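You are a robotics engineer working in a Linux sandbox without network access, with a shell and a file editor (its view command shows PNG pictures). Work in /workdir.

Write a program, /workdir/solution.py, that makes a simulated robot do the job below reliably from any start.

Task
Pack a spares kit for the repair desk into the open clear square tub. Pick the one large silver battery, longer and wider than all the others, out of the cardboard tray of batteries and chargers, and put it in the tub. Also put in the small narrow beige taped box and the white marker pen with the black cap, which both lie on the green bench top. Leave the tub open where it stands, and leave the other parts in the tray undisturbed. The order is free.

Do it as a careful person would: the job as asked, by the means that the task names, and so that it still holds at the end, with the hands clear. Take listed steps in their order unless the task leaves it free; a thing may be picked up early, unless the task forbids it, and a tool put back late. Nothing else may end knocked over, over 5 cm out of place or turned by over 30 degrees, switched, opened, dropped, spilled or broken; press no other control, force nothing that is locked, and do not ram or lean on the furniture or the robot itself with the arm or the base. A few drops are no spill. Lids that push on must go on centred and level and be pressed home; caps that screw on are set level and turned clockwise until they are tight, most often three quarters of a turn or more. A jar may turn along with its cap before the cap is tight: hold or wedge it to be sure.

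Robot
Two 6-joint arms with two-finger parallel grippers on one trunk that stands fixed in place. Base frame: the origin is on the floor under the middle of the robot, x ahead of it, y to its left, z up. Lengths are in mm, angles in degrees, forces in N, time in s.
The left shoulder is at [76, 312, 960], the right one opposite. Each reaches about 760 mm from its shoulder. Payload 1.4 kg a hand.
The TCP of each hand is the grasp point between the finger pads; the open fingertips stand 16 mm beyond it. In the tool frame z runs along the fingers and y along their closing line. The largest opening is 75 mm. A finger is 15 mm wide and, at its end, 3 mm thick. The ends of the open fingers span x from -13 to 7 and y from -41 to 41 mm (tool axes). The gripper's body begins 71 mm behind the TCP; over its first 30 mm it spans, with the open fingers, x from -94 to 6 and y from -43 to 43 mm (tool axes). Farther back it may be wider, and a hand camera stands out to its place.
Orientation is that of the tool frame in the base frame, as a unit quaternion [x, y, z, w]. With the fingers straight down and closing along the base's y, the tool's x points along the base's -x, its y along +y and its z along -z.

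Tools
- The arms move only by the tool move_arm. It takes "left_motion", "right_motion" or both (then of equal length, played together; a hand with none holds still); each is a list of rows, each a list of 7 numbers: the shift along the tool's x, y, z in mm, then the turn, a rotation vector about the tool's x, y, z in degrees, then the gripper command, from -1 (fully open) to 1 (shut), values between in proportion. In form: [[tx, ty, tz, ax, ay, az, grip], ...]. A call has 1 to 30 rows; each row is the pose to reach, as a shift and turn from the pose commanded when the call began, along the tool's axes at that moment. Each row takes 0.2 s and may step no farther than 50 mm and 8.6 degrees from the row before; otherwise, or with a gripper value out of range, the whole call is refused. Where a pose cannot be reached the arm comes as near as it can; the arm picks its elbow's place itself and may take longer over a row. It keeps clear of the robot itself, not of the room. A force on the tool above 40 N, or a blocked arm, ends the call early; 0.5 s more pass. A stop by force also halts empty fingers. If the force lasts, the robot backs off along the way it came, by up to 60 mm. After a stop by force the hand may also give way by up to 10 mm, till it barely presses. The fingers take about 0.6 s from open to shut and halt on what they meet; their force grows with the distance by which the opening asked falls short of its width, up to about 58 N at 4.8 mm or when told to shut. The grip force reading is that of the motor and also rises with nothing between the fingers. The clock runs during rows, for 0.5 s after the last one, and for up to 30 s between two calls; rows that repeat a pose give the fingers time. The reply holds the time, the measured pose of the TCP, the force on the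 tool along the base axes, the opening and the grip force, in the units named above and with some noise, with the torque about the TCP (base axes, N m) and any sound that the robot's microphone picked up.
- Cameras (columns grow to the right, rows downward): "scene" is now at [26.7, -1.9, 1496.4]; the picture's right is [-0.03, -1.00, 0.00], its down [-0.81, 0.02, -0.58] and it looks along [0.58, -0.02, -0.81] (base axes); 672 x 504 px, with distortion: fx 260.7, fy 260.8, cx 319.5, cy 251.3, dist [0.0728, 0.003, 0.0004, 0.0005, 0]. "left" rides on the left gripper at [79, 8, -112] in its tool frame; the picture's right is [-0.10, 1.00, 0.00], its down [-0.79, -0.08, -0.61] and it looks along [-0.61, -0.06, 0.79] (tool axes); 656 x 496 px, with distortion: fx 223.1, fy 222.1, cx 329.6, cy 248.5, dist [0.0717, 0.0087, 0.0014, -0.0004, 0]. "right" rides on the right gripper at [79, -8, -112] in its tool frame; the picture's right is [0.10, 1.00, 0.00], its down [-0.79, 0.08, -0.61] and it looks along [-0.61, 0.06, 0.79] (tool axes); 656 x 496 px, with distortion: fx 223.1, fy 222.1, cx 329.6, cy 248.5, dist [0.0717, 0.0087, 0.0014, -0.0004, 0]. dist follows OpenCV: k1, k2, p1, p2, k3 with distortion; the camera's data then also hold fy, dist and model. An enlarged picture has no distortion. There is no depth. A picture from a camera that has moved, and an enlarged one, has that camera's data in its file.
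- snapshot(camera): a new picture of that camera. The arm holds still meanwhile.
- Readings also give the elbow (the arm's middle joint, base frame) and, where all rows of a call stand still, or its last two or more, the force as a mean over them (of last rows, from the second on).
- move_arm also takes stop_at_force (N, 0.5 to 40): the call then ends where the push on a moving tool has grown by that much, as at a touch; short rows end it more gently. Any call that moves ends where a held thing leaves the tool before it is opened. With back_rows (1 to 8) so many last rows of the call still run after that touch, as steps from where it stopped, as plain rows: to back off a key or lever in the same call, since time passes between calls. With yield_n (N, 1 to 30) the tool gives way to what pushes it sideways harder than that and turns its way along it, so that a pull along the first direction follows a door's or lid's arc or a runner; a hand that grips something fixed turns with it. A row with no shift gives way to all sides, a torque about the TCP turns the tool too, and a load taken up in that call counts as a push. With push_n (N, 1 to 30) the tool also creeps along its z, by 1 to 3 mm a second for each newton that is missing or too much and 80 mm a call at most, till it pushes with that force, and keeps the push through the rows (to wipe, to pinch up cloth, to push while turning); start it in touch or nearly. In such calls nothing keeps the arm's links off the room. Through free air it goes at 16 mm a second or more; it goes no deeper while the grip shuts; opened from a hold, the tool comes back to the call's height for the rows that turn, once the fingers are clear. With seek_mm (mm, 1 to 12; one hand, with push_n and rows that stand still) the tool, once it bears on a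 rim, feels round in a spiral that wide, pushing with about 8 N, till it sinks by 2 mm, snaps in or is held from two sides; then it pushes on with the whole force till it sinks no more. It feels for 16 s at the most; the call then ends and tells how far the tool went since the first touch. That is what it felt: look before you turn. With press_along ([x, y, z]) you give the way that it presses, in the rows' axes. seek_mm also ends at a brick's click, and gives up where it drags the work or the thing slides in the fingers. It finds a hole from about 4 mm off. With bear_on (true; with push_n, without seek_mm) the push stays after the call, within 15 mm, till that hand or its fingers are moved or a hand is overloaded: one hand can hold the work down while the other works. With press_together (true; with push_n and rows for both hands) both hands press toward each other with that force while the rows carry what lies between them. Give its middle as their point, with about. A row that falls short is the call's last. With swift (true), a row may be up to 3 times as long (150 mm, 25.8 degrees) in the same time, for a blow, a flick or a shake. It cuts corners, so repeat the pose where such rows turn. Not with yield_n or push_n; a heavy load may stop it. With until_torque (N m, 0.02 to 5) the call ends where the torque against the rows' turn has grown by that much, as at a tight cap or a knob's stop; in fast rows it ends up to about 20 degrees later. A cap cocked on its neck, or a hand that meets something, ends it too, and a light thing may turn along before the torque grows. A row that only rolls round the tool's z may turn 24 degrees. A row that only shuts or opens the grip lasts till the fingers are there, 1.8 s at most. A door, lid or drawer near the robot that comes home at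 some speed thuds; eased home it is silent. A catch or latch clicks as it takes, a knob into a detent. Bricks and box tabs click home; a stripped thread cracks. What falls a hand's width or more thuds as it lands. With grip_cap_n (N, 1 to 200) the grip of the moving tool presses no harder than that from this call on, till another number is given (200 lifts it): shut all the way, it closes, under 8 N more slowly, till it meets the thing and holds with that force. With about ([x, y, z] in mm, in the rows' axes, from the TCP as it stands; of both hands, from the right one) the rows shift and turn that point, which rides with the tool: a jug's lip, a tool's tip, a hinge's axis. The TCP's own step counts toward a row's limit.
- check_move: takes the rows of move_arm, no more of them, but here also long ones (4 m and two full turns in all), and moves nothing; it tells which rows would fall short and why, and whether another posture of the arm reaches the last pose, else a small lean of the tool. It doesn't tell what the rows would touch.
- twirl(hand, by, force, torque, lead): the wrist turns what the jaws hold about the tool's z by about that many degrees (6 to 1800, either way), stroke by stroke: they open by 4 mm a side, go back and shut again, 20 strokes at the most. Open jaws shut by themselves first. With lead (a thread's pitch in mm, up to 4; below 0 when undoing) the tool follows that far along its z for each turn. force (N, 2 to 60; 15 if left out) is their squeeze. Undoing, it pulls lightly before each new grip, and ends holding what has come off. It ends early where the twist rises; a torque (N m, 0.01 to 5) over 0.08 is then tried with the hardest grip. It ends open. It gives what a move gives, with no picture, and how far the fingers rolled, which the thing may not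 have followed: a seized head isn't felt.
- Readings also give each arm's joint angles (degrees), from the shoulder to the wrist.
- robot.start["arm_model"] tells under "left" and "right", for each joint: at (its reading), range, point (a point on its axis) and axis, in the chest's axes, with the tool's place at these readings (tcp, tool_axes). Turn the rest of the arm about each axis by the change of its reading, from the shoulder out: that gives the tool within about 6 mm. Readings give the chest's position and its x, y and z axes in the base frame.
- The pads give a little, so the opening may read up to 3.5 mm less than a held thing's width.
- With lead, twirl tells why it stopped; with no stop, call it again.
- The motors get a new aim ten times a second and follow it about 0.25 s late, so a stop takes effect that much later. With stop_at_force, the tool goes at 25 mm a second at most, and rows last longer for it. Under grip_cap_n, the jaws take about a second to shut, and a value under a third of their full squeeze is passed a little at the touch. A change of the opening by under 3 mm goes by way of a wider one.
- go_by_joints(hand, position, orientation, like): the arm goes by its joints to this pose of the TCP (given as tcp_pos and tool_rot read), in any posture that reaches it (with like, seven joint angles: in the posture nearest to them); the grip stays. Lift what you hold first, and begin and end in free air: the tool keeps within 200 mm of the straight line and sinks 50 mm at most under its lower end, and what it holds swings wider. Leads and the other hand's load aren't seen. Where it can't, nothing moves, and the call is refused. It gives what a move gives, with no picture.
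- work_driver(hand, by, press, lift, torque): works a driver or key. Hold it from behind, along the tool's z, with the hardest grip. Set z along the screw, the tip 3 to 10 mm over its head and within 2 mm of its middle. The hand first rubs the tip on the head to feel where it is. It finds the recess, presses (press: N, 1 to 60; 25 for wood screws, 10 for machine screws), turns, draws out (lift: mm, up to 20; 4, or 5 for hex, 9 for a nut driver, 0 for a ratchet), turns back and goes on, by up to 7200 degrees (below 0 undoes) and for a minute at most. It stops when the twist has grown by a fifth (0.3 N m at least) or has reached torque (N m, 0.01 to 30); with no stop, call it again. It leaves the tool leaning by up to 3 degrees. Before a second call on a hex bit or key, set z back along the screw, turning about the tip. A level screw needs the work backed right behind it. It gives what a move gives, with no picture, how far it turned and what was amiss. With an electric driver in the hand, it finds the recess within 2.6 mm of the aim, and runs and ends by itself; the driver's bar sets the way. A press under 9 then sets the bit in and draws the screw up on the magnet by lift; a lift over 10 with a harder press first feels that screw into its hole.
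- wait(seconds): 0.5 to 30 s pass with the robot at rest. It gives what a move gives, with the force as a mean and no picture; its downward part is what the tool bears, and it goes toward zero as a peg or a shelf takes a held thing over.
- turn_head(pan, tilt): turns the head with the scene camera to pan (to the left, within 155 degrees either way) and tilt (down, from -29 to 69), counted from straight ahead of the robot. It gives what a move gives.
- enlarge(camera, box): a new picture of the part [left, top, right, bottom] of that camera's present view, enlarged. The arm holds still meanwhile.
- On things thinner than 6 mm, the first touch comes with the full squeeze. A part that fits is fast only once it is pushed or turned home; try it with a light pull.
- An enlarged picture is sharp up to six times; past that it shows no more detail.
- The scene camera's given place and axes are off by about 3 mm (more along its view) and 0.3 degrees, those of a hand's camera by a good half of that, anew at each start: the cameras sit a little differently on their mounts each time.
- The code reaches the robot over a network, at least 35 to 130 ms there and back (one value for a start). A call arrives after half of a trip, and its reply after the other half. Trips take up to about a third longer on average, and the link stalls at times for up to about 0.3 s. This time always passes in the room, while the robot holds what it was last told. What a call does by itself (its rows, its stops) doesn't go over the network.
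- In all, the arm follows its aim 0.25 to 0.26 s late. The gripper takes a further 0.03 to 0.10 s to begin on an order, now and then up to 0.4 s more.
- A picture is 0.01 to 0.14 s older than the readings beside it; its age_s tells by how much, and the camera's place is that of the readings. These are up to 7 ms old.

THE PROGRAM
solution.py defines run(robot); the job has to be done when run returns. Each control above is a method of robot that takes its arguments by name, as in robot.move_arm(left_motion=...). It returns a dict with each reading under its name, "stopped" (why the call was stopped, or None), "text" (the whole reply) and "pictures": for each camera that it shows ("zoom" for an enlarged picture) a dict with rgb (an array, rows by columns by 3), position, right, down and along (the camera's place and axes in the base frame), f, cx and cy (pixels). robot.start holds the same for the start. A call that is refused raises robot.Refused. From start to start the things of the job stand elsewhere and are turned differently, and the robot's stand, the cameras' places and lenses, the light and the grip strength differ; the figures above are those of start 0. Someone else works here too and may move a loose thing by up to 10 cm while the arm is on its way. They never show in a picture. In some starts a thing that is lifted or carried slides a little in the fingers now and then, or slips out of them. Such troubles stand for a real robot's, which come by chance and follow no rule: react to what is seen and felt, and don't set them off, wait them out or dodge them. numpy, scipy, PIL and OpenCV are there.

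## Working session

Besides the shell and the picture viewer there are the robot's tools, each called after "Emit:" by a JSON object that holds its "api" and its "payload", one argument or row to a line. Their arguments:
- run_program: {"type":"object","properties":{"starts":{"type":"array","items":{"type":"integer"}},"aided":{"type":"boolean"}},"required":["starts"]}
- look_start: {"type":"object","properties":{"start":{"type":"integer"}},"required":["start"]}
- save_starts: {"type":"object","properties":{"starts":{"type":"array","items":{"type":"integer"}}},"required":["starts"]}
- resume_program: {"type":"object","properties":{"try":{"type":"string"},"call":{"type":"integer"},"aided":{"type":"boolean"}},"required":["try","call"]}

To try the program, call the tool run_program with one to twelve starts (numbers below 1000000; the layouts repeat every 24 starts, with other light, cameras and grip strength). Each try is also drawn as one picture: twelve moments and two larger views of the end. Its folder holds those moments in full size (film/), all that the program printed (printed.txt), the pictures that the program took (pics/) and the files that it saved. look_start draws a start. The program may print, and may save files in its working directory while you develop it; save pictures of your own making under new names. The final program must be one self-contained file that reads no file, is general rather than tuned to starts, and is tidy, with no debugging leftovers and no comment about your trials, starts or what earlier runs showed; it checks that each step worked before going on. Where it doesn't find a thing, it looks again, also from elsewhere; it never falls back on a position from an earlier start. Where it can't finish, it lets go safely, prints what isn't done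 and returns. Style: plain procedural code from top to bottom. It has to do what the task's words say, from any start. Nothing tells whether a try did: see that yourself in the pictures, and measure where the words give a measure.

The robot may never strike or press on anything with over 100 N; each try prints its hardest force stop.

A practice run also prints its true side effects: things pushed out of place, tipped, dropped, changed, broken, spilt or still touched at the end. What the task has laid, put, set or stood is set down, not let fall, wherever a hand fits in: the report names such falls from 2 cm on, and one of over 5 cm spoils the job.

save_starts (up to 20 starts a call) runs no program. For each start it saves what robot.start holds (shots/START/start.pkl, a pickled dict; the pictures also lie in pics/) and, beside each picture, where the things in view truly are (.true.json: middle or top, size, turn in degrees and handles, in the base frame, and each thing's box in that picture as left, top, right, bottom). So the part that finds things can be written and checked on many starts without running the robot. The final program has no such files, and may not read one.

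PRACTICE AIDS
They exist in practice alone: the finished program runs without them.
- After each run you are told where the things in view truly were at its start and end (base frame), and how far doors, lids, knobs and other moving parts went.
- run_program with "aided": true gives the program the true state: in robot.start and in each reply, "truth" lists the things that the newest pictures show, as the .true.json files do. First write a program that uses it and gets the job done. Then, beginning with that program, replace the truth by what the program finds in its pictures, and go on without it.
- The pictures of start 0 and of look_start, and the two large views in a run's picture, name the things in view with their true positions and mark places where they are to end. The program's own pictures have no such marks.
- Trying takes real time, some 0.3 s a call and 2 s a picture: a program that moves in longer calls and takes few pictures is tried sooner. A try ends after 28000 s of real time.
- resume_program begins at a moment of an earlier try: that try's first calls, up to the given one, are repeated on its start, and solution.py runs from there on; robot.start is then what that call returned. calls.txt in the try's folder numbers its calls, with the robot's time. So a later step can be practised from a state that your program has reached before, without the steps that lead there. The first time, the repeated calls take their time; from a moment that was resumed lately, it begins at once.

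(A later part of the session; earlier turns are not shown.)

```bash
cd /workdir; cat src/b_see.py
```

```text
# ---------------------------------------------------------------- seeing

def project(view, points):
    """Pixel places of points; those behind the camera land outside the picture."""
    local = (points - view["position"]) @ np.stack([view["right"], view["down"], view["along"]], 1)
    depth = np.maximum(local[..., 2], 1e-3)
    x, y = np.clip(local[..., 0] / depth, -4, 4), np.clip(local[..., 1] / depth, -4, 4)
    if view.get("dist") is not None:
        k1, k2, p1, p2, k3 = view["dist"]
        r2 = x * x + y * y
        gain = 1 + r2 * (k1 + r2 * (k2 + r2 * k3))
        x, y = (x * gain + 2 * p1 * x * y + p2 * (r2 + 2 * x * x),
                y * gain + 2 * p2 * x * y + p1 * (r2 + 2 * y * y))
    return np.stack([view["f"] * x + view["cx"], view.get("fy", view["f"]) * y + view["cy"]], -1)


def sample(image, pixels):
    return cv2.remap(image, pixels.astype(np.float32), None, cv2.INTER_LINEAR)


def in_picture(view, pixels):
    return np.all((pixels > 2) & (pixels < np.array(view["rgb"].shape[1::-1]) - 3), axis=-1)


def gradient(level):
    return np.dstack(np.gradient(level)[::-1])


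def edge_field(rgb, channel):
    """Gradient directions in one channel, of length near 1 on a clear edge and near 0 elsewhere."""
    logs = cv2.GaussianBlur(np.log(rgb.astype(np.float32) + 12), (0, 0), 1.0)
    if channel == PALE:
        # Clear plastic pales what lies behind it, but changes neither its hue nor, by much, its brightness.
        tint = logs - logs.mean(2, keepdims=True)
        strength = np.linalg.norm(tint, axis=2) + 0.12
        hue_step = np.linalg.norm(np.dstack([gradient(tint[..., k] / strength) for k in range(3)]), axis=2)
        foreign = np.maximum(hue_step / 0.10, np.linalg.norm(gradient(logs.max(2)), axis=2) / 0.11)
        weight = 1 / (1 + cv2.dilate(foreign, np.ones((5, 5))) ** 6)
        slope, faint = gradient(-np.log(strength)), 0.025
    else:
        slope, faint, weight = gradient(logs @ CHANNELS[channel]), 0.05, 1
    steep = cv2.dilate(np.linalg.norm(slope, axis=2), np.ones((3, 3)))
    return slope * (weight / np.hypot(steep, faint))[..., None]


def straight_edge(a, b, inward, channel, step):
    """Edge samples as rows of: point, tangent, direction in which the channel rises, channel."""
    a, b = np.array(a, float), np.array(b, float)
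    count = max(2, round(np.linalg.norm(b - a) / step))
    return [[*(a + (b - a) * (k + 0.5) / count), *unit(b - a), *inward, channel] for k in range(count)]


def rounded_ring(half_x, half_y, radius, z):
    """Points round a rounded rectangle and their outward normals."""
    points, normals = [], []
    for quarter in range(4):
        a, b = (half_x, half_y) if quarter % 2 == 0 else (half_y, half_x)
        side = [([a, y * (b - radius), z], [1, 0, 0]) for y in np.linspace(-0.92, 0.92, 11)]
        for angle in np.radians([9, 27, 45, 63, 81]):
            normal = np.array([np.cos(angle), np.sin(angle), 0])
            side.append(([a - radius, b - radius, z] + radius * normal, normal))
        points += [turn(90 * quarter * UP) @ point for point, _ in side]
        normals += [turn(90 * quarter * UP) @ normal for _, normal in side]
    return np.array(points), np.array(normals)


def tub_edges(eye):
    channel = PALE if np.linalg.norm(eye) < 500 else WARM
    flange, mouth = rounded_ring(88, 80.5, 37, 50), rounded_ring(71.5, 65.5, 22.5, 50)
    foot, normals = rounded_ring(65.5, 59.5, 20, -43)
    rows = []
    for ring, rise in ((flange, -1), (mouth, 1)):
        rows += [[*p, *np.cross(UP, n), *(rise * n), channel] for p, n in zip(*ring)]
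    facing = ((eye - foot) * (normals - 0.1 * UP)).sum(1) > 0
    rows += [[*p, *np.cross(UP, n), *-n, channel] for p, n in zip(foot[facing], normals[facing])]
    for k in np.flatnonzero(facing != np.roll(facing, 1)):
        low, high = (foot[k] + foot[k - 1]) / 2, (mouth[0][k] + mouth[0][k - 1]) / 2
        rows += straight_edge(low, low + 0.8 * (high - low), -normals[k], channel, 10)
    return rows


def box_edges(eye, up):
    rows = []
    faces = [sign * axis for axis in np.eye(3) for sign in (-1, 1)]
    for face in faces:
        for other in faces:
            if face @ other != 0 or (eye - face * HALF["box"]) @ face < 0:
                continue
            middle, along = (face + other) * (HALF["box"] - 0.4), np.cross(face, other) * HALF["box"]
            if face @ up > 0.7:
                rows += straight_edge(middle - along, middle + along, -other, RED, 6)
            if (eye - other * HALF["box"]) @ other < 0:
                rows += straight_edge(middle - along, middle + along, -other, WARM, 6)
    return rows


def pen_edges(eye):
    axis = np.array([1.0, 0.0, 0.0])
    front = 8.6 * unit(eye * [0, 1, 1])
    flank = np.cross(axis, front)
    rows = []
    for side in (flank, -flank):
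        rows += straight_edge(side - 57 * axis, side + 20 * axis, -side, RED, 5)
        rows += straight_edge(1.05 * side + 24 * axis, 1.05 * side + 62 * axis, -side, DARK, 5)
    for x, rise, channel in ((-58.5, 1, RED), (21.5, -1, RED), (67, -1, DARK), (-67.5, 1, DARK)):
        end_on = channel == DARK and (eye[0] - x) * x > 0
        crown = -front if end_on else front
        for angle in np.radians(np.linspace(-50, 50, 8 if channel == RED else 3)):
            point = x * axis + crown * np.cos(angle) + flank * np.sin(angle)
            rows.append([*point, *unit(np.cross(axis, point)), *(rise * axis), channel])
    return rows


def battery_edges(eye):
    z = 4.0 * np.sign(eye[2])
    rows = straight_edge([-30, -13, z], [-30, 13, z], [1, 0, 0], BLUE, 2.5)
    rows += straight_edge([22.5, -13, z], [22.5, 13, z], [1, 0, 0], YELLOW, 2)
    rows += straight_edge([30.3, -12, 0], [30.3, 12, 0], [-1, 0, 0], YELLOW, 6)
    for side in (-1, 1):
        rows += straight_edge([-28, 14.2 * side, z], [21, 14.2 * side, z], [0, -side, 0], BLUE, 3)
    return rows


def tray_edges():
    near_right, near_left, far_right = HALF["tray"] * [[-1, -1, -1], [-1, 1, -1], [1, -1, -1]]
    return (straight_edge(near_right, far_right, [0, 1, 0], WARM, 10)
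            + straight_edge(near_right, near_left, [1, 0, 0], WARM, 10))


def bin_edges(eye):
    rows = []
    for point, normal in zip(*rounded_ring(79, 98, 14, 38)):
        facing = unit(eye - point) @ normal > 0.3
        rows.append([*point, *np.cross(UP, normal), *-normal, BLUE if facing else COOL])
    for point, normal in zip(*rounded_ring(60, 80, 12, -38)):
        if unit(eye - point) @ normal > 0.3:
            rows.append([*point, *np.cross(UP, normal), *-normal, COOL])
    return rows


def outline(name, eye, up):
    """Edge samples of a thing in its own frame, as seen from `eye`."""
    if name == "tray":
        rows = tray_edges()
    elif name == "box":
        rows = box_edges(eye, up)
    else:
        rows = {"tub": tub_edges, "bin": bin_edges, "pen": pen_edges, "battery": battery_edges}[name](eye)
    rows = np.array(rows)
    return rows[:, :3], rows[:, 3:6], unit(rows[:, 6:9]), rows[:, 9].astype(int)


def edge_profiles(view, pixels, normals, channels, offsets):
    """How much the picture looks like the wanted edge at offsets along each sample's normal."""
    fields = view.setdefault("fields", {})
    profiles = np.zeros((len(pixels), len(offsets)))
    for channel in set(channels):
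        if channel not in fields:
            fields[channel] = edge_field(view["rgb"], channel)
        used = channels == channel
        across = normals[used, None]
        for slide in (-2, 0, 2):
            places = pixels[used, None] + offsets[:, None] * across + slide * across[..., ::-1] * [1, -1]
            profiles[used] += (sample(fields[channel], places) * across).sum(2) / 3
    return profiles.clip(0, 1)


def fit_outline(view, name, pose, spread, reaches, hidden=None):
    """Moves a thing, from many starts within `spread`, until its outline lies on the picture's edges.

    Each pass looks `reach` pixels far. Returns a sighting: how well it matches (0 to 1), the pose,
    and the edge samples that were met.
    """
    random = np.random.default_rng(0)
    spread = np.array(spread, float) + 1e-3
    change = np.zeros(6)
    for reach in reaches:
        now = nudged(pose, change)
        points, tangents, rises, channels = outline(name, to_local(now, view["position"]), now[1][2])
        pixels, along, toward = (project(view, to_world(now, points + d)) for d in (0, tangents, rises))
        normals = unit((along - pixels)[:, ::-1] * [1, -1])
        normals *= np.sign((normals * (toward - pixels)).sum(1))[:, None]
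        shown = in_picture(view, pixels)
        if hidden is not None:
            shown &= sample(hidden, pixels[None])[0] == 0
        if shown.mean() < 0.3:
            return {"match": 0.0, "pose": pose}
        points, pixels, normals = points[shown], pixels[shown], normals[shown]
        offsets = np.arange(-reach, reach + 0.1, 0.5)
        profiles = edge_profiles(view, pixels, normals, channels[shown], offsets)
        crests = profiles * (profiles >= ndimage.maximum_filter1d(profiles, 7, axis=1))
        strongest = np.argsort(-crests, axis=1)[:, :5]
        rows = np.arange(len(points))
        strengths = crests[rows[:, None], strongest] ** 2

        def shifts(changes):
            return ((project(view, to_world(nudged(pose, changes), points)) - pixels) * normals).sum(-1)

        slopes = 10 * shifts(change + 0.1 * np.eye(6)).T
        products = (slopes[:, :, None] * slopes[:, None]).reshape(-1, 36)
        tries = change + spread * reach / reaches[0] * random.standard_normal((8 * reach, 6))
        tries[:4] = change
        widest = random.uniform(1, max(1, reach / 2.5), (len(tries), 1, 1))
        for narrowing in np.linspace(1, 0, 9):
            gaps = offsets[strongest] - shifts(tries)[..., None]
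            weights = strengths / (1 + (gaps / widest ** narrowing) ** 2) ** 2
            normal = (weights.sum(2) @ products).reshape(-1, 6, 6) + np.diag(2 / spread ** 2)
            pull = (weights * gaps).sum(2) @ slopes - 2 * tries / spread ** 2
            tries += np.linalg.solve(normal, pull[..., None])[..., 0]
        values = profiles[rows, np.clip(np.round(2 * (shifts(tries) + reach)), 0, len(offsets) - 1).astype(int)]
        best = np.argmax(values.mean(1) - 0.002 * np.square(tries / spread).sum(1))
        change = tries[best]
    now, met = nudged(pose, change), values[best] > 0.2
    return {"match": values[best].mean(), "pose": now, "view": view, "points": points[met],
            "pixels": project(view, to_world(now, points[met])), "normals": normals[met]}


def candidates(view, name, lying, height, area, yaws):
    """The best places for a thing's top outline in a view from above of area (x0, x1, y0, y1)."""
    scale = {"battery": 1.5, "tray": 3.0}.get(name, 2.0)
    points, _, rises, channels = outline(name, 1e4 * lying[2], lying[2])
    points, rises = points @ lying.T, rises @ lying.T
    top = points[:, 2] > points[:, 2].max() - 10
    xs, ys = np.arange(area[0], area[1], scale), np.arange(area[2], area[3], scale)
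    grid = np.stack(np.meshgrid(xs, ys, [height + np.median(points[top, 2])]), -1)[:, :, 0]
    pixels = project(view, grid)
    plan_view = sample(view["rgb"], pixels)
    valid = cv2.erode(in_picture(view, pixels).astype(np.float32), np.ones((7, 7)))[..., None]
    fields = {channel: cv2.GaussianBlur(valid * edge_field(plan_view, channel), (0, 0), 0.8)
              for channel in set(channels[top])}
    best, best_yaw = np.full(grid.shape[:2], -1.0), np.zeros(grid.shape[:2])
    reach = int(np.linalg.norm(HALF[name]) / scale) + 2
    for yaw in yaws:
        cells = np.round(points @ turn(yaw * UP).T / scale).astype(int) + reach
        normals = rises @ turn(yaw * UP).T
        score = 0
        for channel, field in fields.items():
            used = top & (channels == channel)
            for axis in (0, 1):
                kernel = np.zeros((2 * reach + 1, 2 * reach + 1), np.float32)
                np.add.at(kernel, (cells[used, 1], cells[used, 0]), normals[used, axis] / top.sum())
                score = score + cv2.filter2D(field[..., axis], -1, kernel, borderType=cv2.BORDER_CONSTANT)
        best_yaw[score > best] = yaw
        best = np.maximum(best, score)
    found = []
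    for _ in range(3):
        row, column = np.unravel_index(best.argmax(), best.shape)
        found.append((np.array([xs[column], ys[row], height]), turn(best_yaw[row, column] * UP) @ lying))
        cv2.circle(best, (int(column), int(row)), int(12 / scale), -1.0, -1)
    return found


def moved_view(view, motion):
    axes = {axis: motion[1] @ view[axis] for axis in ("right", "down", "along")}
    return {**view, **axes, "position": motion[0] + motion[1] @ view["position"]}


def finger_corners(opening, side):
    """The outer edge of one finger, from its straight side round the tip to its slanting side."""
    edge = np.array([[6, 25, -70], [6, 25, -53], [6, 3, 16], [-7, 3, 16], [-93, 25, -54], [-93, 25, -70]], float)
    return (edge + [0, opening / 2, 0]) * [1, side, 1]


def covered_by_hand(view, opening, load=()):
    """Marks the pixels of a hand's picture that show the gripper or what it holds."""
    parts = [box_corners(np.array([51, 46, 11])) + [-44, 0, -78], box_corners(np.array([30, 30, 45])) + [-44, 0, -130]]
    for side in (-1, 1):
        outer = finger_corners(opening, side)
        parts.append(np.vstack([outer, outer * [1, 0, 1] + [0, side * opening / 2, 0]]))
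    if len(load):
        parts.append(load)
    mask = np.zeros(view["rgb"].shape[:2], np.uint8)
    for part in parts:
        cv2.fillConvexPoly(mask, cv2.convexHull(project(view, part).astype(np.int32)), 255)
    return cv2.dilate(mask, np.ones((9, 9)))


def misfit(sighting, view, pose):
    """How far a pose's edges lie from the sighted ones, in units of their uncertainty."""
    offsets = ((project(view, to_world(pose, sighting["points"])) - sighting["pixels"]) * sighting["normals"]).sum(1)
    pixels_per_mm = view["f"] / np.linalg.norm(sighting["pose"][0] - view["position"])
    return offsets / (np.hypot(0.3, 0.4 * pixels_per_mm) * np.sqrt(len(offsets) / 12))
```

```bash
cd /workdir; cat src/c_plan.py
```

```text
# ---------------------------------------------------------------- planning

def hand_points(hand, opening):
    """Points on the outer edges of the fingers, the gripper's body and its camera, in the tool frame."""
    camera_y = 8 * SIDE[hand]
    parts = [polyline([[-15, 0, -90], [-15, 0, -118], [74, camera_y, -117]], 12)]
    for side in (-1, 1):
        finger = finger_corners(opening, side)
        parts += [polyline(finger, 8), polyline(finger[[1, 4]], 14),
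                  polyline([[6, 0, -71], [6, 43, -71], [-94, 43, -71], [-94, 0, -71]], 15) * [1, side, 1],
                  polyline([[6, 0, -86], [6, 43, -86]], 15) * [1, side, 1],
                  [[x, camera_y + 12 * side, z] for x, z in ((73, -119), (90, -104), (105, -121), (88, -136))]]
    return np.vstack(parts)


def body_points(name):
    grid = np.meshgrid(np.linspace(-1, 1, 9), [-1, 0, 1], [-1, 1])
    points = np.stack(grid, -1).reshape(-1, 3) * HALF[name]
    if name == "battery":
        return np.vstack([points, polyline([[40, 0, 0], [63, 0, 0]], 8)])
    return points * ([1, 0.85, 0.85] if name == "pen" else 1)


def outside(local, half_x, half_y, radius):
    """Level distance of points from a rounded rectangle, below zero within it."""
    return corner_distance(np.abs(local[..., 0]) - half_x + radius, np.abs(local[..., 1]) - half_y + radius) - radius


def corner_distance(a, b):
    return np.hypot(np.maximum(a, 0), np.maximum(b, 0)) + np.minimum(np.maximum(a, b), 0)


def lies_in(world, container, pose):
    return outside(to_local(world[container], pose[0]), *HALF[container][:2] - 20, 20) < 0


def gap_to(name, pose, points):
    """The least distance from points (the last but one axis) to a thing."""
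    local = to_local(pose, points)
    above = np.abs(local[..., 2]) - HALF[name][2] if name in KIT else local[..., 2] - HALF[name][2]
    if name == "tub":
        mouth = outside(local, 71.5, 65.5, 22.5)
        gaps = corner_distance(np.maximum(0.09 * np.minimum(above, 0) - mouth, mouth - 16), above)
    elif name == "tray":
        wall = outside(local, *HALF[name][:2], 0)
        gaps = np.minimum(corner_distance(np.abs(wall + 10) - 10, above), corner_distance(wall, points[..., 2] - HEAP_TOP_Z))
    else:
        gaps = corner_distance(outside(local, *HALF[name][:2], 0), above)
    return gaps.min(-1)


def crowding(gap, wanted):
    return 0.6 * np.maximum(wanted - gap, 0) ** 2


def grip_frame(name, pose):
    """Tool axes for gripping a thing squarely from above across its narrower side, and its half sizes along them."""
    upright = np.argmax(np.abs(pose[1][2]))
    long, narrow = (axis for axis in range(3) if axis != upright)
    x, z = pose[1][:, long], -pose[1][:, upright] * np.sign(pose[1][2, upright])
    if name == "pen":
        z = unit(x * x[2] - UP)
    return np.stack([x, np.cross(z, x), z], 1), HALF[name][[long, narrow, upright]]


def grip_pose(name, pose, facing, choice):
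    """Tool poses for choices of (shift along the thing, pitch about the closing line, lean to the side)."""
    axes, half = grip_frame(name, pose)
    tilt = euler("XY", choice[..., [2, 1]] * [1, -1])
    tips = box_corners(np.array([6.5, half[1] + 3, 0])) + [0, 0, 16]
    lowest = (tilt[..., 2, :] @ tips.T).max(-1)
    depth = min(2 * half[2], GRIP_DEPTH)
    pad = tilt[..., 2] * (16 - depth / 2)
    place = np.stack([choice[..., 0] - pad[..., 0], -pad[..., 1], depth - half[2] - lowest], -1)
    return chain((pose[0], axes * [facing, facing, 1]), (place, tilt))


def release_pose(tub, held, choice):
    """Tool poses for choices of (the thing's middle from the tub's, the hand's heading, tilt and roll)."""
    matrix = euler("ZYX", choice[..., 3:] * [1, -1, 1]) @ FINGERS_DOWN
    return tub[0] + choice[..., :3] - (matrix @ held[0][..., None])[..., 0], matrix


def reach_cost(arm, tool):
    read = nudged(tool, -arm["error"])
    high = within_reach(arm["hand"], lifted(read, 130.0))
    return (12 * overreach(arm["hand"], read) + 1.5 * np.maximum(overreach(arm["hand"], lifted(read, 60.0)) - 3, 0)
            + 6 * np.maximum(overreach(arm["hand"], high) - 4, 0))


def grip_cost(arm, world, name, tool, choice):
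    half = grip_frame(name, world[name])[1]
    local = hand_points(arm["hand"], 2 * half[1] + FINGER_ROOM[name])
    points = to_world(tool, local)
    body = points[:, local[:, 2] < -50]
    cost = reach_cost(arm, tool) + 0.05 * np.maximum(joints_for(arm["hand"], tool)[1] - 470, 0)
    cost += crowding(body[..., 2].min(1) - BENCH_Z, 20)
    for other, pose in world.items():
        if other != name:
            reaching_in = other == "tray" and lies_in(world, "tray", world[name])
            cost += crowding(gap_to(other, pose, body if reaching_in else points), 7 if other == "bin" else 14)
    off_middle = choice[:, 0] / min(half[0], 40)
    return cost + 10 * off_middle ** 2 + 80 * off_middle ** 4 + 0.004 * (choice[:, 1] - 15) ** 2 + 0.1 * choice[:, 2] ** 2


def release_cost(arm, world, name, held, choice):
    """The height at which the thing is let go, plus penalties for what is tight or out of reach."""
    tool = release_pose(world["tub"], held, choice)
    opening = 2 * grip_frame(name, world[name])[1][1] + RELEASE_ROOM
    hand, body = to_world(tool, hand_points(arm["hand"], opening)), to_world(chain(tool, held), body_points(name))
    cost = choice[:, 2] + reach_cost(arm, tool) + 0.002 * choice[:, 5] ** 2
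    cost += crowding(45 - np.linalg.norm(choice[:, :2], axis=1), 0)
    cost += crowding(np.minimum(hand[..., 2].min(1), body[..., 2].min(1)) - TUB_FLOOR_Z, -2)
    for other, pose in world.items():
        if other in KIT and other != name:
            sunk = lifted(pose, -8.0 * lies_in(world, "tub", pose))
            cost += crowding(gap_to(other, sunk, hand), 5) + crowding(gap_to(other, sunk, body), 6)
        elif other in ("tub", "tray"):
            for points in (hand, body):
                gap = gap_to(other, pose, points)
                cost += crowding(gap, 7) + 0.03 * crowding(gap, 16)
    return cost


def best_of(cost, starts, spread):
    """Searches briefly from each start, then at length from the better ones."""
    rough = sorted((search(cost, start, spread, 100, 12) for start in starts), key=lambda found: found[0])
    return min((search(cost, choice, 0.4 * np.array(spread), 140, 22) for _, choice in rough[:2]),
               key=lambda found: found[0])


def plan_release(arm, world, name, held, guess):
    def cost(choices):
        return release_cost(arm, world, name, held, choices) + 0.003 * np.square(choices - guess)[:, 3:].sum(1)

    return best_of(cost, [guess], [8, 8, 8, 8, 6, 6])[1]


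def plan_grip(arm, world, name, facing, guesses, spread):
    """The grip, and the release that goes with it, which set a thing down lowest with room to spare."""
    def cost(choices):
        tool = grip_pose(name, world[name], facing, choices[:, :3])
        held = chain(inverse(tool), world[name])
        return grip_cost(arm, world, name, tool, choices[:, :3]) + release_cost(arm, world, name, held, choices[:, 3:])

    total, choice = best_of(cost, guesses, spread * np.array([8, 12, 6, 15, 15, 15, 20, 10, 10]))
    return {"cost": total, "arm": arm, "facing": facing, "grip": choice[:3], "release": choice[3:]}


def plan_job(arms, world, name):
    """Tries each hand that is near enough, facing either end of the thing."""
    plans = []
    for arm in arms:
        to_thing, to_tub = (world[key][0] - arm_base(arm["hand"]) for key in (name, "tub"))
        if np.linalg.norm(to_thing[:2]) < 720:
            bearing = np.degrees(np.arctan2(to_tub[1], to_tub[0]))
            guesses = [[0, 15, 0, 0, 0, 10, bearing + swerve, 30, 0] for swerve in (-40, 0, 40)]
            plans += [plan_grip(arm, world, name, facing, guesses, 1.0) for facing in (-1, 1)]
    return min(plans, key=lambda plan: plan["cost"], default=None)
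```

```bash
cd /workdir; cat src/d_act.py; cat src/e_debug.py; cat lg.sh; cat show.py
```

```text
# ---------------------------------------------------------------- moving

class Trouble(Exception):
    """A step did not work out as it should."""


def take_reading(arm, reply):
    hand = arm["hand"]
    arm["read"] = np.array(reply[hand + "_tcp_pos"], float), Rotation.from_quat(reply[hand + "_tool_rot"]).as_matrix()
    arm["width"] = reply[hand + "_gripper_width"]


def tool_pose(arm):
    """Where the tool truly is, as far as its camera has shown."""
    return nudged(arm["read"], arm["error"])


def difference(a, b):
    return np.concatenate([b[0] - a[0], turn_vector(b[1] @ a[1].T)])


def send(robot, arm, aims):
    grip = float(np.clip(1 - arm["opening"] / 37.5, -1, 1))
    steps = [chain(inverse(arm["aim"]), aim) for aim in aims]
    rows = [shift.tolist() + turn_vector(spin).tolist() + [grip] for shift, spin in steps]
    reply = robot.move_arm(**{arm["hand"] + "_motion": rows}, grip_cap_n=GRIP_FORCE)
    take_reading(arm, reply)
    arm["aim"] = arm["read"] if reply["stopped"] else aims[-1]
    if reply["stopped"]:
        raise Trouble(reply["stopped"])


def follow(robot, arm, path):
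    """Goes through poses, as the arm reads them.

    Each joint is led by what friction makes it lag. The soft arm swings after a jerk, so the
    motion starts and ends gently and is given a moment to settle.
    """
    hand = arm["hand"]
    joints, lead = joints_for(hand, arm["read"])[0], np.zeros(6)
    aims, rows_needed = [joints_for(hand, arm["aim"])[0]], [0.0]
    for pose in path:
        previous, joints = joints, joints_for(hand, within_reach(hand, pose))[0]
        lead = np.clip(lead + 2 * (joints - previous), -JOINT_LAG, JOINT_LAG)
        aims.append(joints + lead)
        shift, spin = np.linalg.norm(difference(pose_for(hand, aims[-2]), pose_for(hand, aims[-1])).reshape(2, 3), axis=1)
        rows_needed.append(rows_needed[-1] + max(shift / 25, spin / 4.3, np.abs(aims[-1] - aims[-2])[:3].max() / 2.5))
    legs = int(rows_needed[-1] / 30) + 1
    per_leg = rows_needed[-1] / legs
    time = np.linspace(0, 1, min(30, int(4 + 5 * np.sqrt(per_leg))) + 1)[1:]
    for leg in range(legs):
        progress = per_leg * (leg + time ** 3 * (10 - 15 * time + 6 * time ** 2))
        rows = np.stack([np.interp(progress, rows_needed, column) for column in np.transpose(aims)], 1)
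        send(robot, arm, [pose_for(hand, row) for row in rows])
    take_reading(arm, robot.wait(seconds=0.5))


def move_straight(robot, arm, goal):
    """Returns by how much the tool misses the goal."""
    change = difference(arm["read"], nudged(goal, -arm["error"]))
    follow(robot, arm, [nudged(arm["read"], part * change) for part in np.linspace(0, 1, 7)[1:]])
    return tool_pose(arm)[0] - goal[0]


def set_opening(robot, arm, opening):
    arm["opening"] = opening
    send(robot, arm, [arm["aim"]] * 2)


def aloft(arm, pose):
    """The pose raised until the hand and what it holds pass over everything."""
    points = np.vstack([hand_points(arm["hand"], 75), arm["load"]])
    return lifted(pose, max(0.0, TRAVEL_Z - to_world(pose, points)[:, 2].min()))


def rise(robot, arm):
    move_straight(robot, arm, aloft(arm, tool_pose(arm)))


def travel(robot, arm, goal):
    """Goes by the joints to the place above the goal."""
    hand = arm["hand"]
    end = within_reach(hand, nudged(aloft(arm, goal), -arm["error"]))
    first, last = joints_for(hand, arm["read"])[0], joints_for(hand, end)[0]
    between = np.linspace(first, last, 20)[1:-1]
    follow(robot, arm, [aloft(arm, pose_for(hand, joints)) for joints in between] + [end])


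def park(robot, arm):
    """Takes the arm out of the scene camera's way. Afterwards its commanded pose is known exactly."""
    side = SIDE[arm["hand"]]
    pose = np.array([220.0, 25.0 + 525.0 * side, 1000.0]), turn(40 * side * UP) @ FINGERS_DOWN
    if "aim" in arm:
        travel(robot, arm, nudged(pose, arm["error"]))
    take_reading(arm, robot.go_by_joints(hand=arm["hand"], position=pose[0].tolist(),
                                         orientation=Rotation.from_matrix(pose[1]).as_quat().tolist()))
    arm["aim"] = pose


# ---------------------------------------------------------------- looking

def best_match(sightings):
    return max(sightings, key=lambda sighting: sighting["match"])


def hand_view(robot, arm):
    """A picture from the hand with the camera in the tool frame, and the pixels that the gripper covers."""
    view = moved_view(robot.snapshot(camera=arm["hand"])["pictures"][arm["hand"]], inverse(arm["read"]))
    view["fields"] = {}
    return view


def zoom_on(robot, scene, middle, half):
    pixels = project(scene, box_corners(np.array([half, half, 0])) + [*middle, BENCH_Z])
    size = scene["rgb"].shape[1::-1]
    box = [*np.clip(pixels.min(0), 0, size), *np.clip(pixels.max(0), 0, size)]
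    return robot.enlarge(camera="scene", box=[int(edge) for edge in box])["pictures"]["zoom"]


def find(view, name, hidden=None):
    """The best sighting of a thing at rest anywhere in the view."""
    rests = [np.eye(3)] + ([turn([90, 0, 0]), turn([0, 90, 0])] if name == "box" else [])
    sightings = []
    for lying in rests:
        height = (TRAY_FLOOR_Z if name in ("battery", "bin") else BENCH_Z) + np.abs(lying[2]) @ HALF[name]
        sightings += [fit_outline(view, name, pose, [3, 3, 0, 0, 0, 3], [6, 3], hidden)
                      for pose in candidates(view, name, lying, height, view["area"], HEADINGS[name])]
    return best_match(sightings)


def survey(robot, packed):
    """Poses of all things that the scene camera finds. `packed` holds poses in the tub's frame."""
    world = {}
    for pan, tilt, half in ((8, 57, 290), (-10, 48, 380), (28, 66, 340)):
        robot.turn_head(pan=pan, tilt=tilt)
        scene = robot.snapshot(camera="scene")["pictures"]["scene"]
        for middle, names in (((550, 370), ("tray", "bin", "battery")), ((560, -90), ("tub", "box", "pen", "battery"))):
            view = zoom_on(robot, scene, middle, half)
            view["area"] = (230, 900, middle[1] - half - 40, middle[1] + half + 40)
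            for name in names:
                if name not in world:
                    sighting = find(view, name)
                    if sighting["match"] > GOOD_MATCH[name]:
                        world[name] = sighting["pose"]
        if "tub" in world:
            for name, pose in packed.items():
                if name not in world or lies_in(world, "tub", world[name]):
                    world[name] = pose
        if len(world) == len(HALF):
            break
    return world


def locate(arm, view, name, expected, doubt):
    """Corrects the hand's error by a picture of a thing, and returns the thing's refined pose.

    `doubt` scales how far both may be off. A thing that is not about where it was is trouble.
    """
    hidden = covered_by_hand(view, arm["width"], arm["load"])
    placed = moved_view(view, tool_pose(arm))
    if name == "tub":
        reaches = [int(50 * doubt), int(25 * doubt), 8, 4]
        sighting = fit_outline(placed, name, expected, doubt * np.array([10, 10, 7, 3, 3, 3]), reaches, hidden)
    else:
        x, y, z = expected[0]
        far = HALF[name][0] + 50
        poses = candidates(placed, name, expected[1], z, (x - far, x + far, y - far, y + far), np.arange(-16, 17, 4.0))
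        sighting = best_match(fit_outline(placed, name, pose, [5, 5, 6, 3, 3, 3], [28, 14, 4], hidden)
                              for pose in poses + [expected])
    if sighting["match"] < 0.85 * GOOD_MATCH[name]:
        raise Trouble(f"the {arm['hand']} hand's camera does not show the {name} where it was")
    own = [2, 2, 2, 4, 4, 1.5] if name == "battery" else [2, 2, 0.7, 1, 1, 1]
    spread = np.concatenate([doubt * np.array([7, 7, 6, 3, 3, 3]), own])

    def residuals(change):
        seen = moved_view(view, nudged(arm["read"], arm["error"] + change[:6]))
        return np.concatenate([misfit(sighting, seen, nudged(expected, change[6:])), change / spread])

    solved = least_squares(residuals, np.zeros(12))
    if solved.cost > 14:
        raise Trouble(f"the {name} has moved")
    arm["error"] = arm["error"] + solved.x[:6]
    return nudged(expected, solved.x[6:])


def sight_in_hand(arm, view, name, held):
    """Finds the held thing in the tool frame. It may slide and swing between the pads."""
    return fit_outline(view, name, held, [7, 1.5, 5, 2.5, 6, 1.5], [30, 12, 4], covered_by_hand(view, arm["width"]))


# ---------------------------------------------------------------- the job

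def check_hold(arm, name, width):
    if not width - 6 < arm["width"] < width + 5:
        raise Trouble(f"the {name} is not between the fingers")


def pick(robot, world, name, plan):
    """Grips a thing where it lies and returns its pose in the tool frame."""
    arm, facing, half = plan["arm"], plan["facing"], grip_frame(name, world[name])[1]
    depth = min(2 * half[2], GRIP_DEPTH)
    arm["opening"] = 2 * half[1] + FINGER_ROOM[name]
    travel(robot, arm, grip_pose(name, world[name], facing, plan["grip"]))
    for doubt, height in ((1.0, depth + 40), (0.5, depth + 14), (0.4, -3.0)):
        world[name] = locate(arm, hand_view(robot, arm), name, world[name], doubt)
        if height > 0:
            plan.update(plan_grip(arm, world, name, facing, [[*plan["grip"], *plan["release"]]], 0.3))
        grip = grip_pose(name, world[name], facing, plan["grip"])
        miss = move_straight(robot, arm, lifted(grip, height))
    if np.linalg.norm(miss) > 14:
        raise Trouble(f"the fingers did not get down round the {name}")
    set_opening(robot, arm, 0)
    check_hold(arm, name, 2 * half[1])
    held = to_local(tool_pose(arm), world[name][0]) * [1, 0, 1], grip[1].T @ world[name][1]
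    sighting = sight_in_hand(arm, hand_view(robot, arm), name, held)
    if sighting["match"] < 0.6 * GOOD_MATCH[name] or np.linalg.norm(sighting["pose"][0] - held[0]) > 16:
        raise Trouble(f"the {name} sits badly in the fingers")
    return sighting["pose"]


def place(robot, world, name, plan, held):
    """Carries the held thing into the tub, lets go of it there and returns where it should come to rest."""
    arm, choice, half = plan["arm"], plan["release"], grip_frame(name, world[name])[1]
    arm["load"] = to_world(held, body_points(name))
    rise(robot, arm)
    check_hold(arm, name, 2 * half[1])
    ahead = turn(choice[3] * UP)
    goal = world["tub"][0] + ahead @ [-30, 0, 115], ahead @ turn([0, -25, 0]) @ FINGERS_DOWN
    for doubt in (1.0, 0.5):
        travel(robot, arm, goal)
        check_hold(arm, name, 2 * half[1])
        view = hand_view(robot, arm)
        sighting = sight_in_hand(arm, view, name, held)
        if sighting["match"] > 0.75 * GOOD_MATCH[name]:
            held = sighting["pose"]
        arm["load"] = to_world(held, body_points(name))
        world["tub"] = locate(arm, view, "tub", world["tub"], doubt)
        choice = plan_release(arm, world, name, held, choice)
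        goal = release_pose(world["tub"], held, choice)
    for height in (60.0, 25.0, 0.0):
        miss = move_straight(robot, arm, lifted(goal, height))
        check_hold(arm, name, 2 * half[1])
        if height > 0 and miss[2] > 12:
            raise Trouble(f"the {name} met something on the way into the tub")
    let_go = chain(tool_pose(arm), held)
    set_opening(robot, arm, 2 * half[1] + RELEASE_ROOM)
    arm["load"] = np.zeros((0, 3))
    rise(robot, arm)
    return let_go


def run(robot):
    arms = [{"hand": hand, "error": np.zeros(6), "opening": 75.0, "load": np.zeros((0, 3))} for hand in ("right", "left")]
    for arm in arms:
        park(robot, arm)
    packed = {}
    for _ in range(7):
        world = survey(robot, packed)
        waiting = [name for name in KIT if name in world and not lies_in(world, "tub", world[name])]
        if not waiting:
            break
        name = waiting[0]
        plan = plan_job(arms, world, name)
        arm = plan["arm"]
        try:
            pose = place(robot, world, name, plan, pick(robot, world, name, plan))
            packed[name] = np.array([*pose[0][:2], min(pose[0][2], TUB_FLOOR_Z + HALF[name][2] + 8 * len(packed))]), turn(heading(pose) * UP)
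        except Trouble as trouble:
            print(trouble)
            if arm["opening"] == 0 and arm["width"] > 10:
                return
            arm["load"] = np.zeros((0, 3))
            rise(robot, arm)
        park(robot, arm)


# ---- debug
import pickle, traceback, time
np.set_printoptions(precision=1, suppress=True, linewidth=220)
_L = []; _D = []; _T = {}; _N = {'battery':'large battery','box':'narrow taped box','pen':'marker pen','tub':'clear kit tub'}
def _log(*a): _L.append(' '.join(str(x) for x in a))
def _p(pose): return f'{pose[0]} h{heading(pose):.0f}'
def _v(view): return {k: v for k, v in view.items() if k != 'fields'}
def _wrap(name, after):
    f = globals()[name]
    def g(*a, **k):
        r = f(*a, **k); after(r, *a, **k); return r
    globals()[name] = g
_S = {}
_wrap('best_match', lambda r, *a: _S.update(s=r))
_wrap('fit_outline', lambda r, *a: _S.update(s=r))
_wrap('least_squares', lambda r, *a, **k: _S.update(c=r.cost))
_wrap('find', lambda r, v, n, *a: (_log(' find', n, f"{r['match']:.2f}", _p(r['pose'])), _D.append(dict(kind='find', name=n, view=_v(v), pose=r['pose'], match=r['match']))))
_wrap('plan_job', lambda r, a, w, n, *x: r and _log('PLAN', n, r['arm']['hand'], r['facing'], f"{r['cost']:.0f}", r['grip'], r['release']))
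_wrap('plan_release', lambda r, *a: _log(' replan', r))
_wrap('move_straight', lambda r, ro, arm, goal, *a: _log(f'  #{ro.n} mv', goal[0], 'miss', r, 'dq', joints_for(arm['hand'], arm['read'])[0] - joints_for(arm['hand'], arm['aim'])[0], 'F', ro.last[arm['hand'] + '_force'], 'w', arm['width']))
_wrap('set_opening', lambda r, ro, arm, o: _log(f'  #{ro.n} open', o, '->', arm['width'], ro.last[arm['hand'] + '_finger_force'], 'tool', tool_pose(arm)[0]))
_wrap('sight_in_hand', lambda r, arm, v, n, h: (_log(' inhand', n, f"{r['match']:.2f}", h[0], '->', r['pose'][0], turn_vector(r['pose'][1] @ h[1].T)), _D.append(dict(kind='inhand', name=n, view=_v(v), pose=r['pose'], match=r['match'], start=h, arm=dict(arm)))))
_follow = follow; _J = []
def follow(robot, arm, path):
    h = arm['hand']; q0 = joints_for(h, arm['read'])[0]; _follow(robot, arm, path)
    _J.append(dict(hand=h, q0=q0, path=np.array([joints_for(h, within_reach(h, p))[0] for p in path]), aim=joints_for(h, arm['aim'])[0], read=joints_for(h, arm['read'])[0], z=tool_pose(arm)[0][2], w=arm['width'], held=arm['opening'] == 0))
_locate = locate
def locate(arm, view, name, expected, *a):
    before = dict(arm); _S['c'] = -1; r = expected
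    try:
        r = _locate(arm, view, name, expected, *a); return r
    finally:
        s = _S['s']; _log(' locate', name, f"{s['match']:.2f} cost {_S['c']:.1f} err", arm['error'], 'd', arm['error'] - before['error'])
        _D.append(dict(kind='locate', name=name, view=_v(moved_view(view, tool_pose(before))), raw=_v(view), pose=s['pose'], match=s['match'], start=expected, arm=before, args=a))
class _R:
    def __init__(s, r): s.r = r; s.n = 0; s.start = r.start; s.Refused = r.Refused
    def __getattr__(s, k):
        def g(**kw):
            s.n += 1; r = getattr(s.r, k)(**kw)
            if 'left_force' in r or 'right_force' in r: s.last = r
            if r.get('stopped') or 'sound' in r['text'] or 'reach' in r['text']: _log('   !!', s.n, k, r.get('stopped'), '|', ' / '.join(l for l in r['text'].split('\n') if not l.startswith(('left_', 'right_', 'chest', 'head', 'time')))[:260])
            for t in r.get('truth') or []:
                n = t['name']
                if n in _N.values():
                    cur = np.r_[t['centre'], t['yaw'], t.get('tilt') or 0]
                    if n not in _T or np.abs(cur - _T[n]).max() > 1.5: _log('   truth', s.n, n, cur); _T[n] = cur
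            return r
        return g
_run = run; _print = print
def print(*a): _log('>>', *a); _print(*a)
def run(robot):
    try: _run(_R(robot))
    except Exception: print(traceback.format_exc()[-900:])
    open('log.txt', 'w').write('\n'.join(_L) + '\n'); pickle.dump(_D, open('data.pkl', 'wb')); pickle.dump(_J, open('joints.pkl', 'wb'))
for d in "$@"; do echo "== $d"; grep -v " find " /workdir/runs/$d/log.txt | sed 's/dq.*F/F/; s/  */ /g; s/\[ /[/g; s/ \]/]/g; s/| .*//' | cut -c1-170; done
import sys,pickle
from lib import *
np.set_printoptions(precision=1,suppress=True,linewidth=200)
def draw(d,size=480,pose=None,half=None):
    v=d['view']; n=d['name']; pose=pose or d['pose']
    U=project(v,to_world(pose,outline(n,to_local(pose,v['position']),pose[1][2])[0]))
    lo,hi=np.clip(U.min(0),0,[656,496]),np.clip(U.max(0),0,[656,496]); c=(lo+hi)/2; h=half or max((hi-lo).max()/2*1.25,45); k=size/2/h
    im=cv2.warpAffine(v['rgb'][...,::-1],np.array([[k,0,size/2-k*c[0]],[0,k,size/2-k*c[1]]]),(size,size),flags=cv2.INTER_CUBIC)
    for u in (U-c)*k+size/2: cv2.circle(im,(int(u[0]*8),int(u[1]*8)),9,(0,0,255),-1,shift=3)
    cv2.putText(im,f"{d['kind']} {n} {d['match']:.2f} {d.get('tag','')}",(3,14),0,0.5,(0,255,255),1); return im
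def sheet(ims,nc=4):
    while len(ims)%nc: ims.append(ims[0]*0)
    cv2.imwrite('v/a.png',np.vstack([np.hstack(ims[i:i+nc]) for i in range(0,len(ims),nc)]))
if __name__=='__main__':
    D=pickle.load(open(f'runs/{sys.argv[1]}/data.pkl','rb'))
    sheet([draw(d,400) for d in D if any(a in d['kind']+':'+d['name'] for a in sys.argv[2:])])
```

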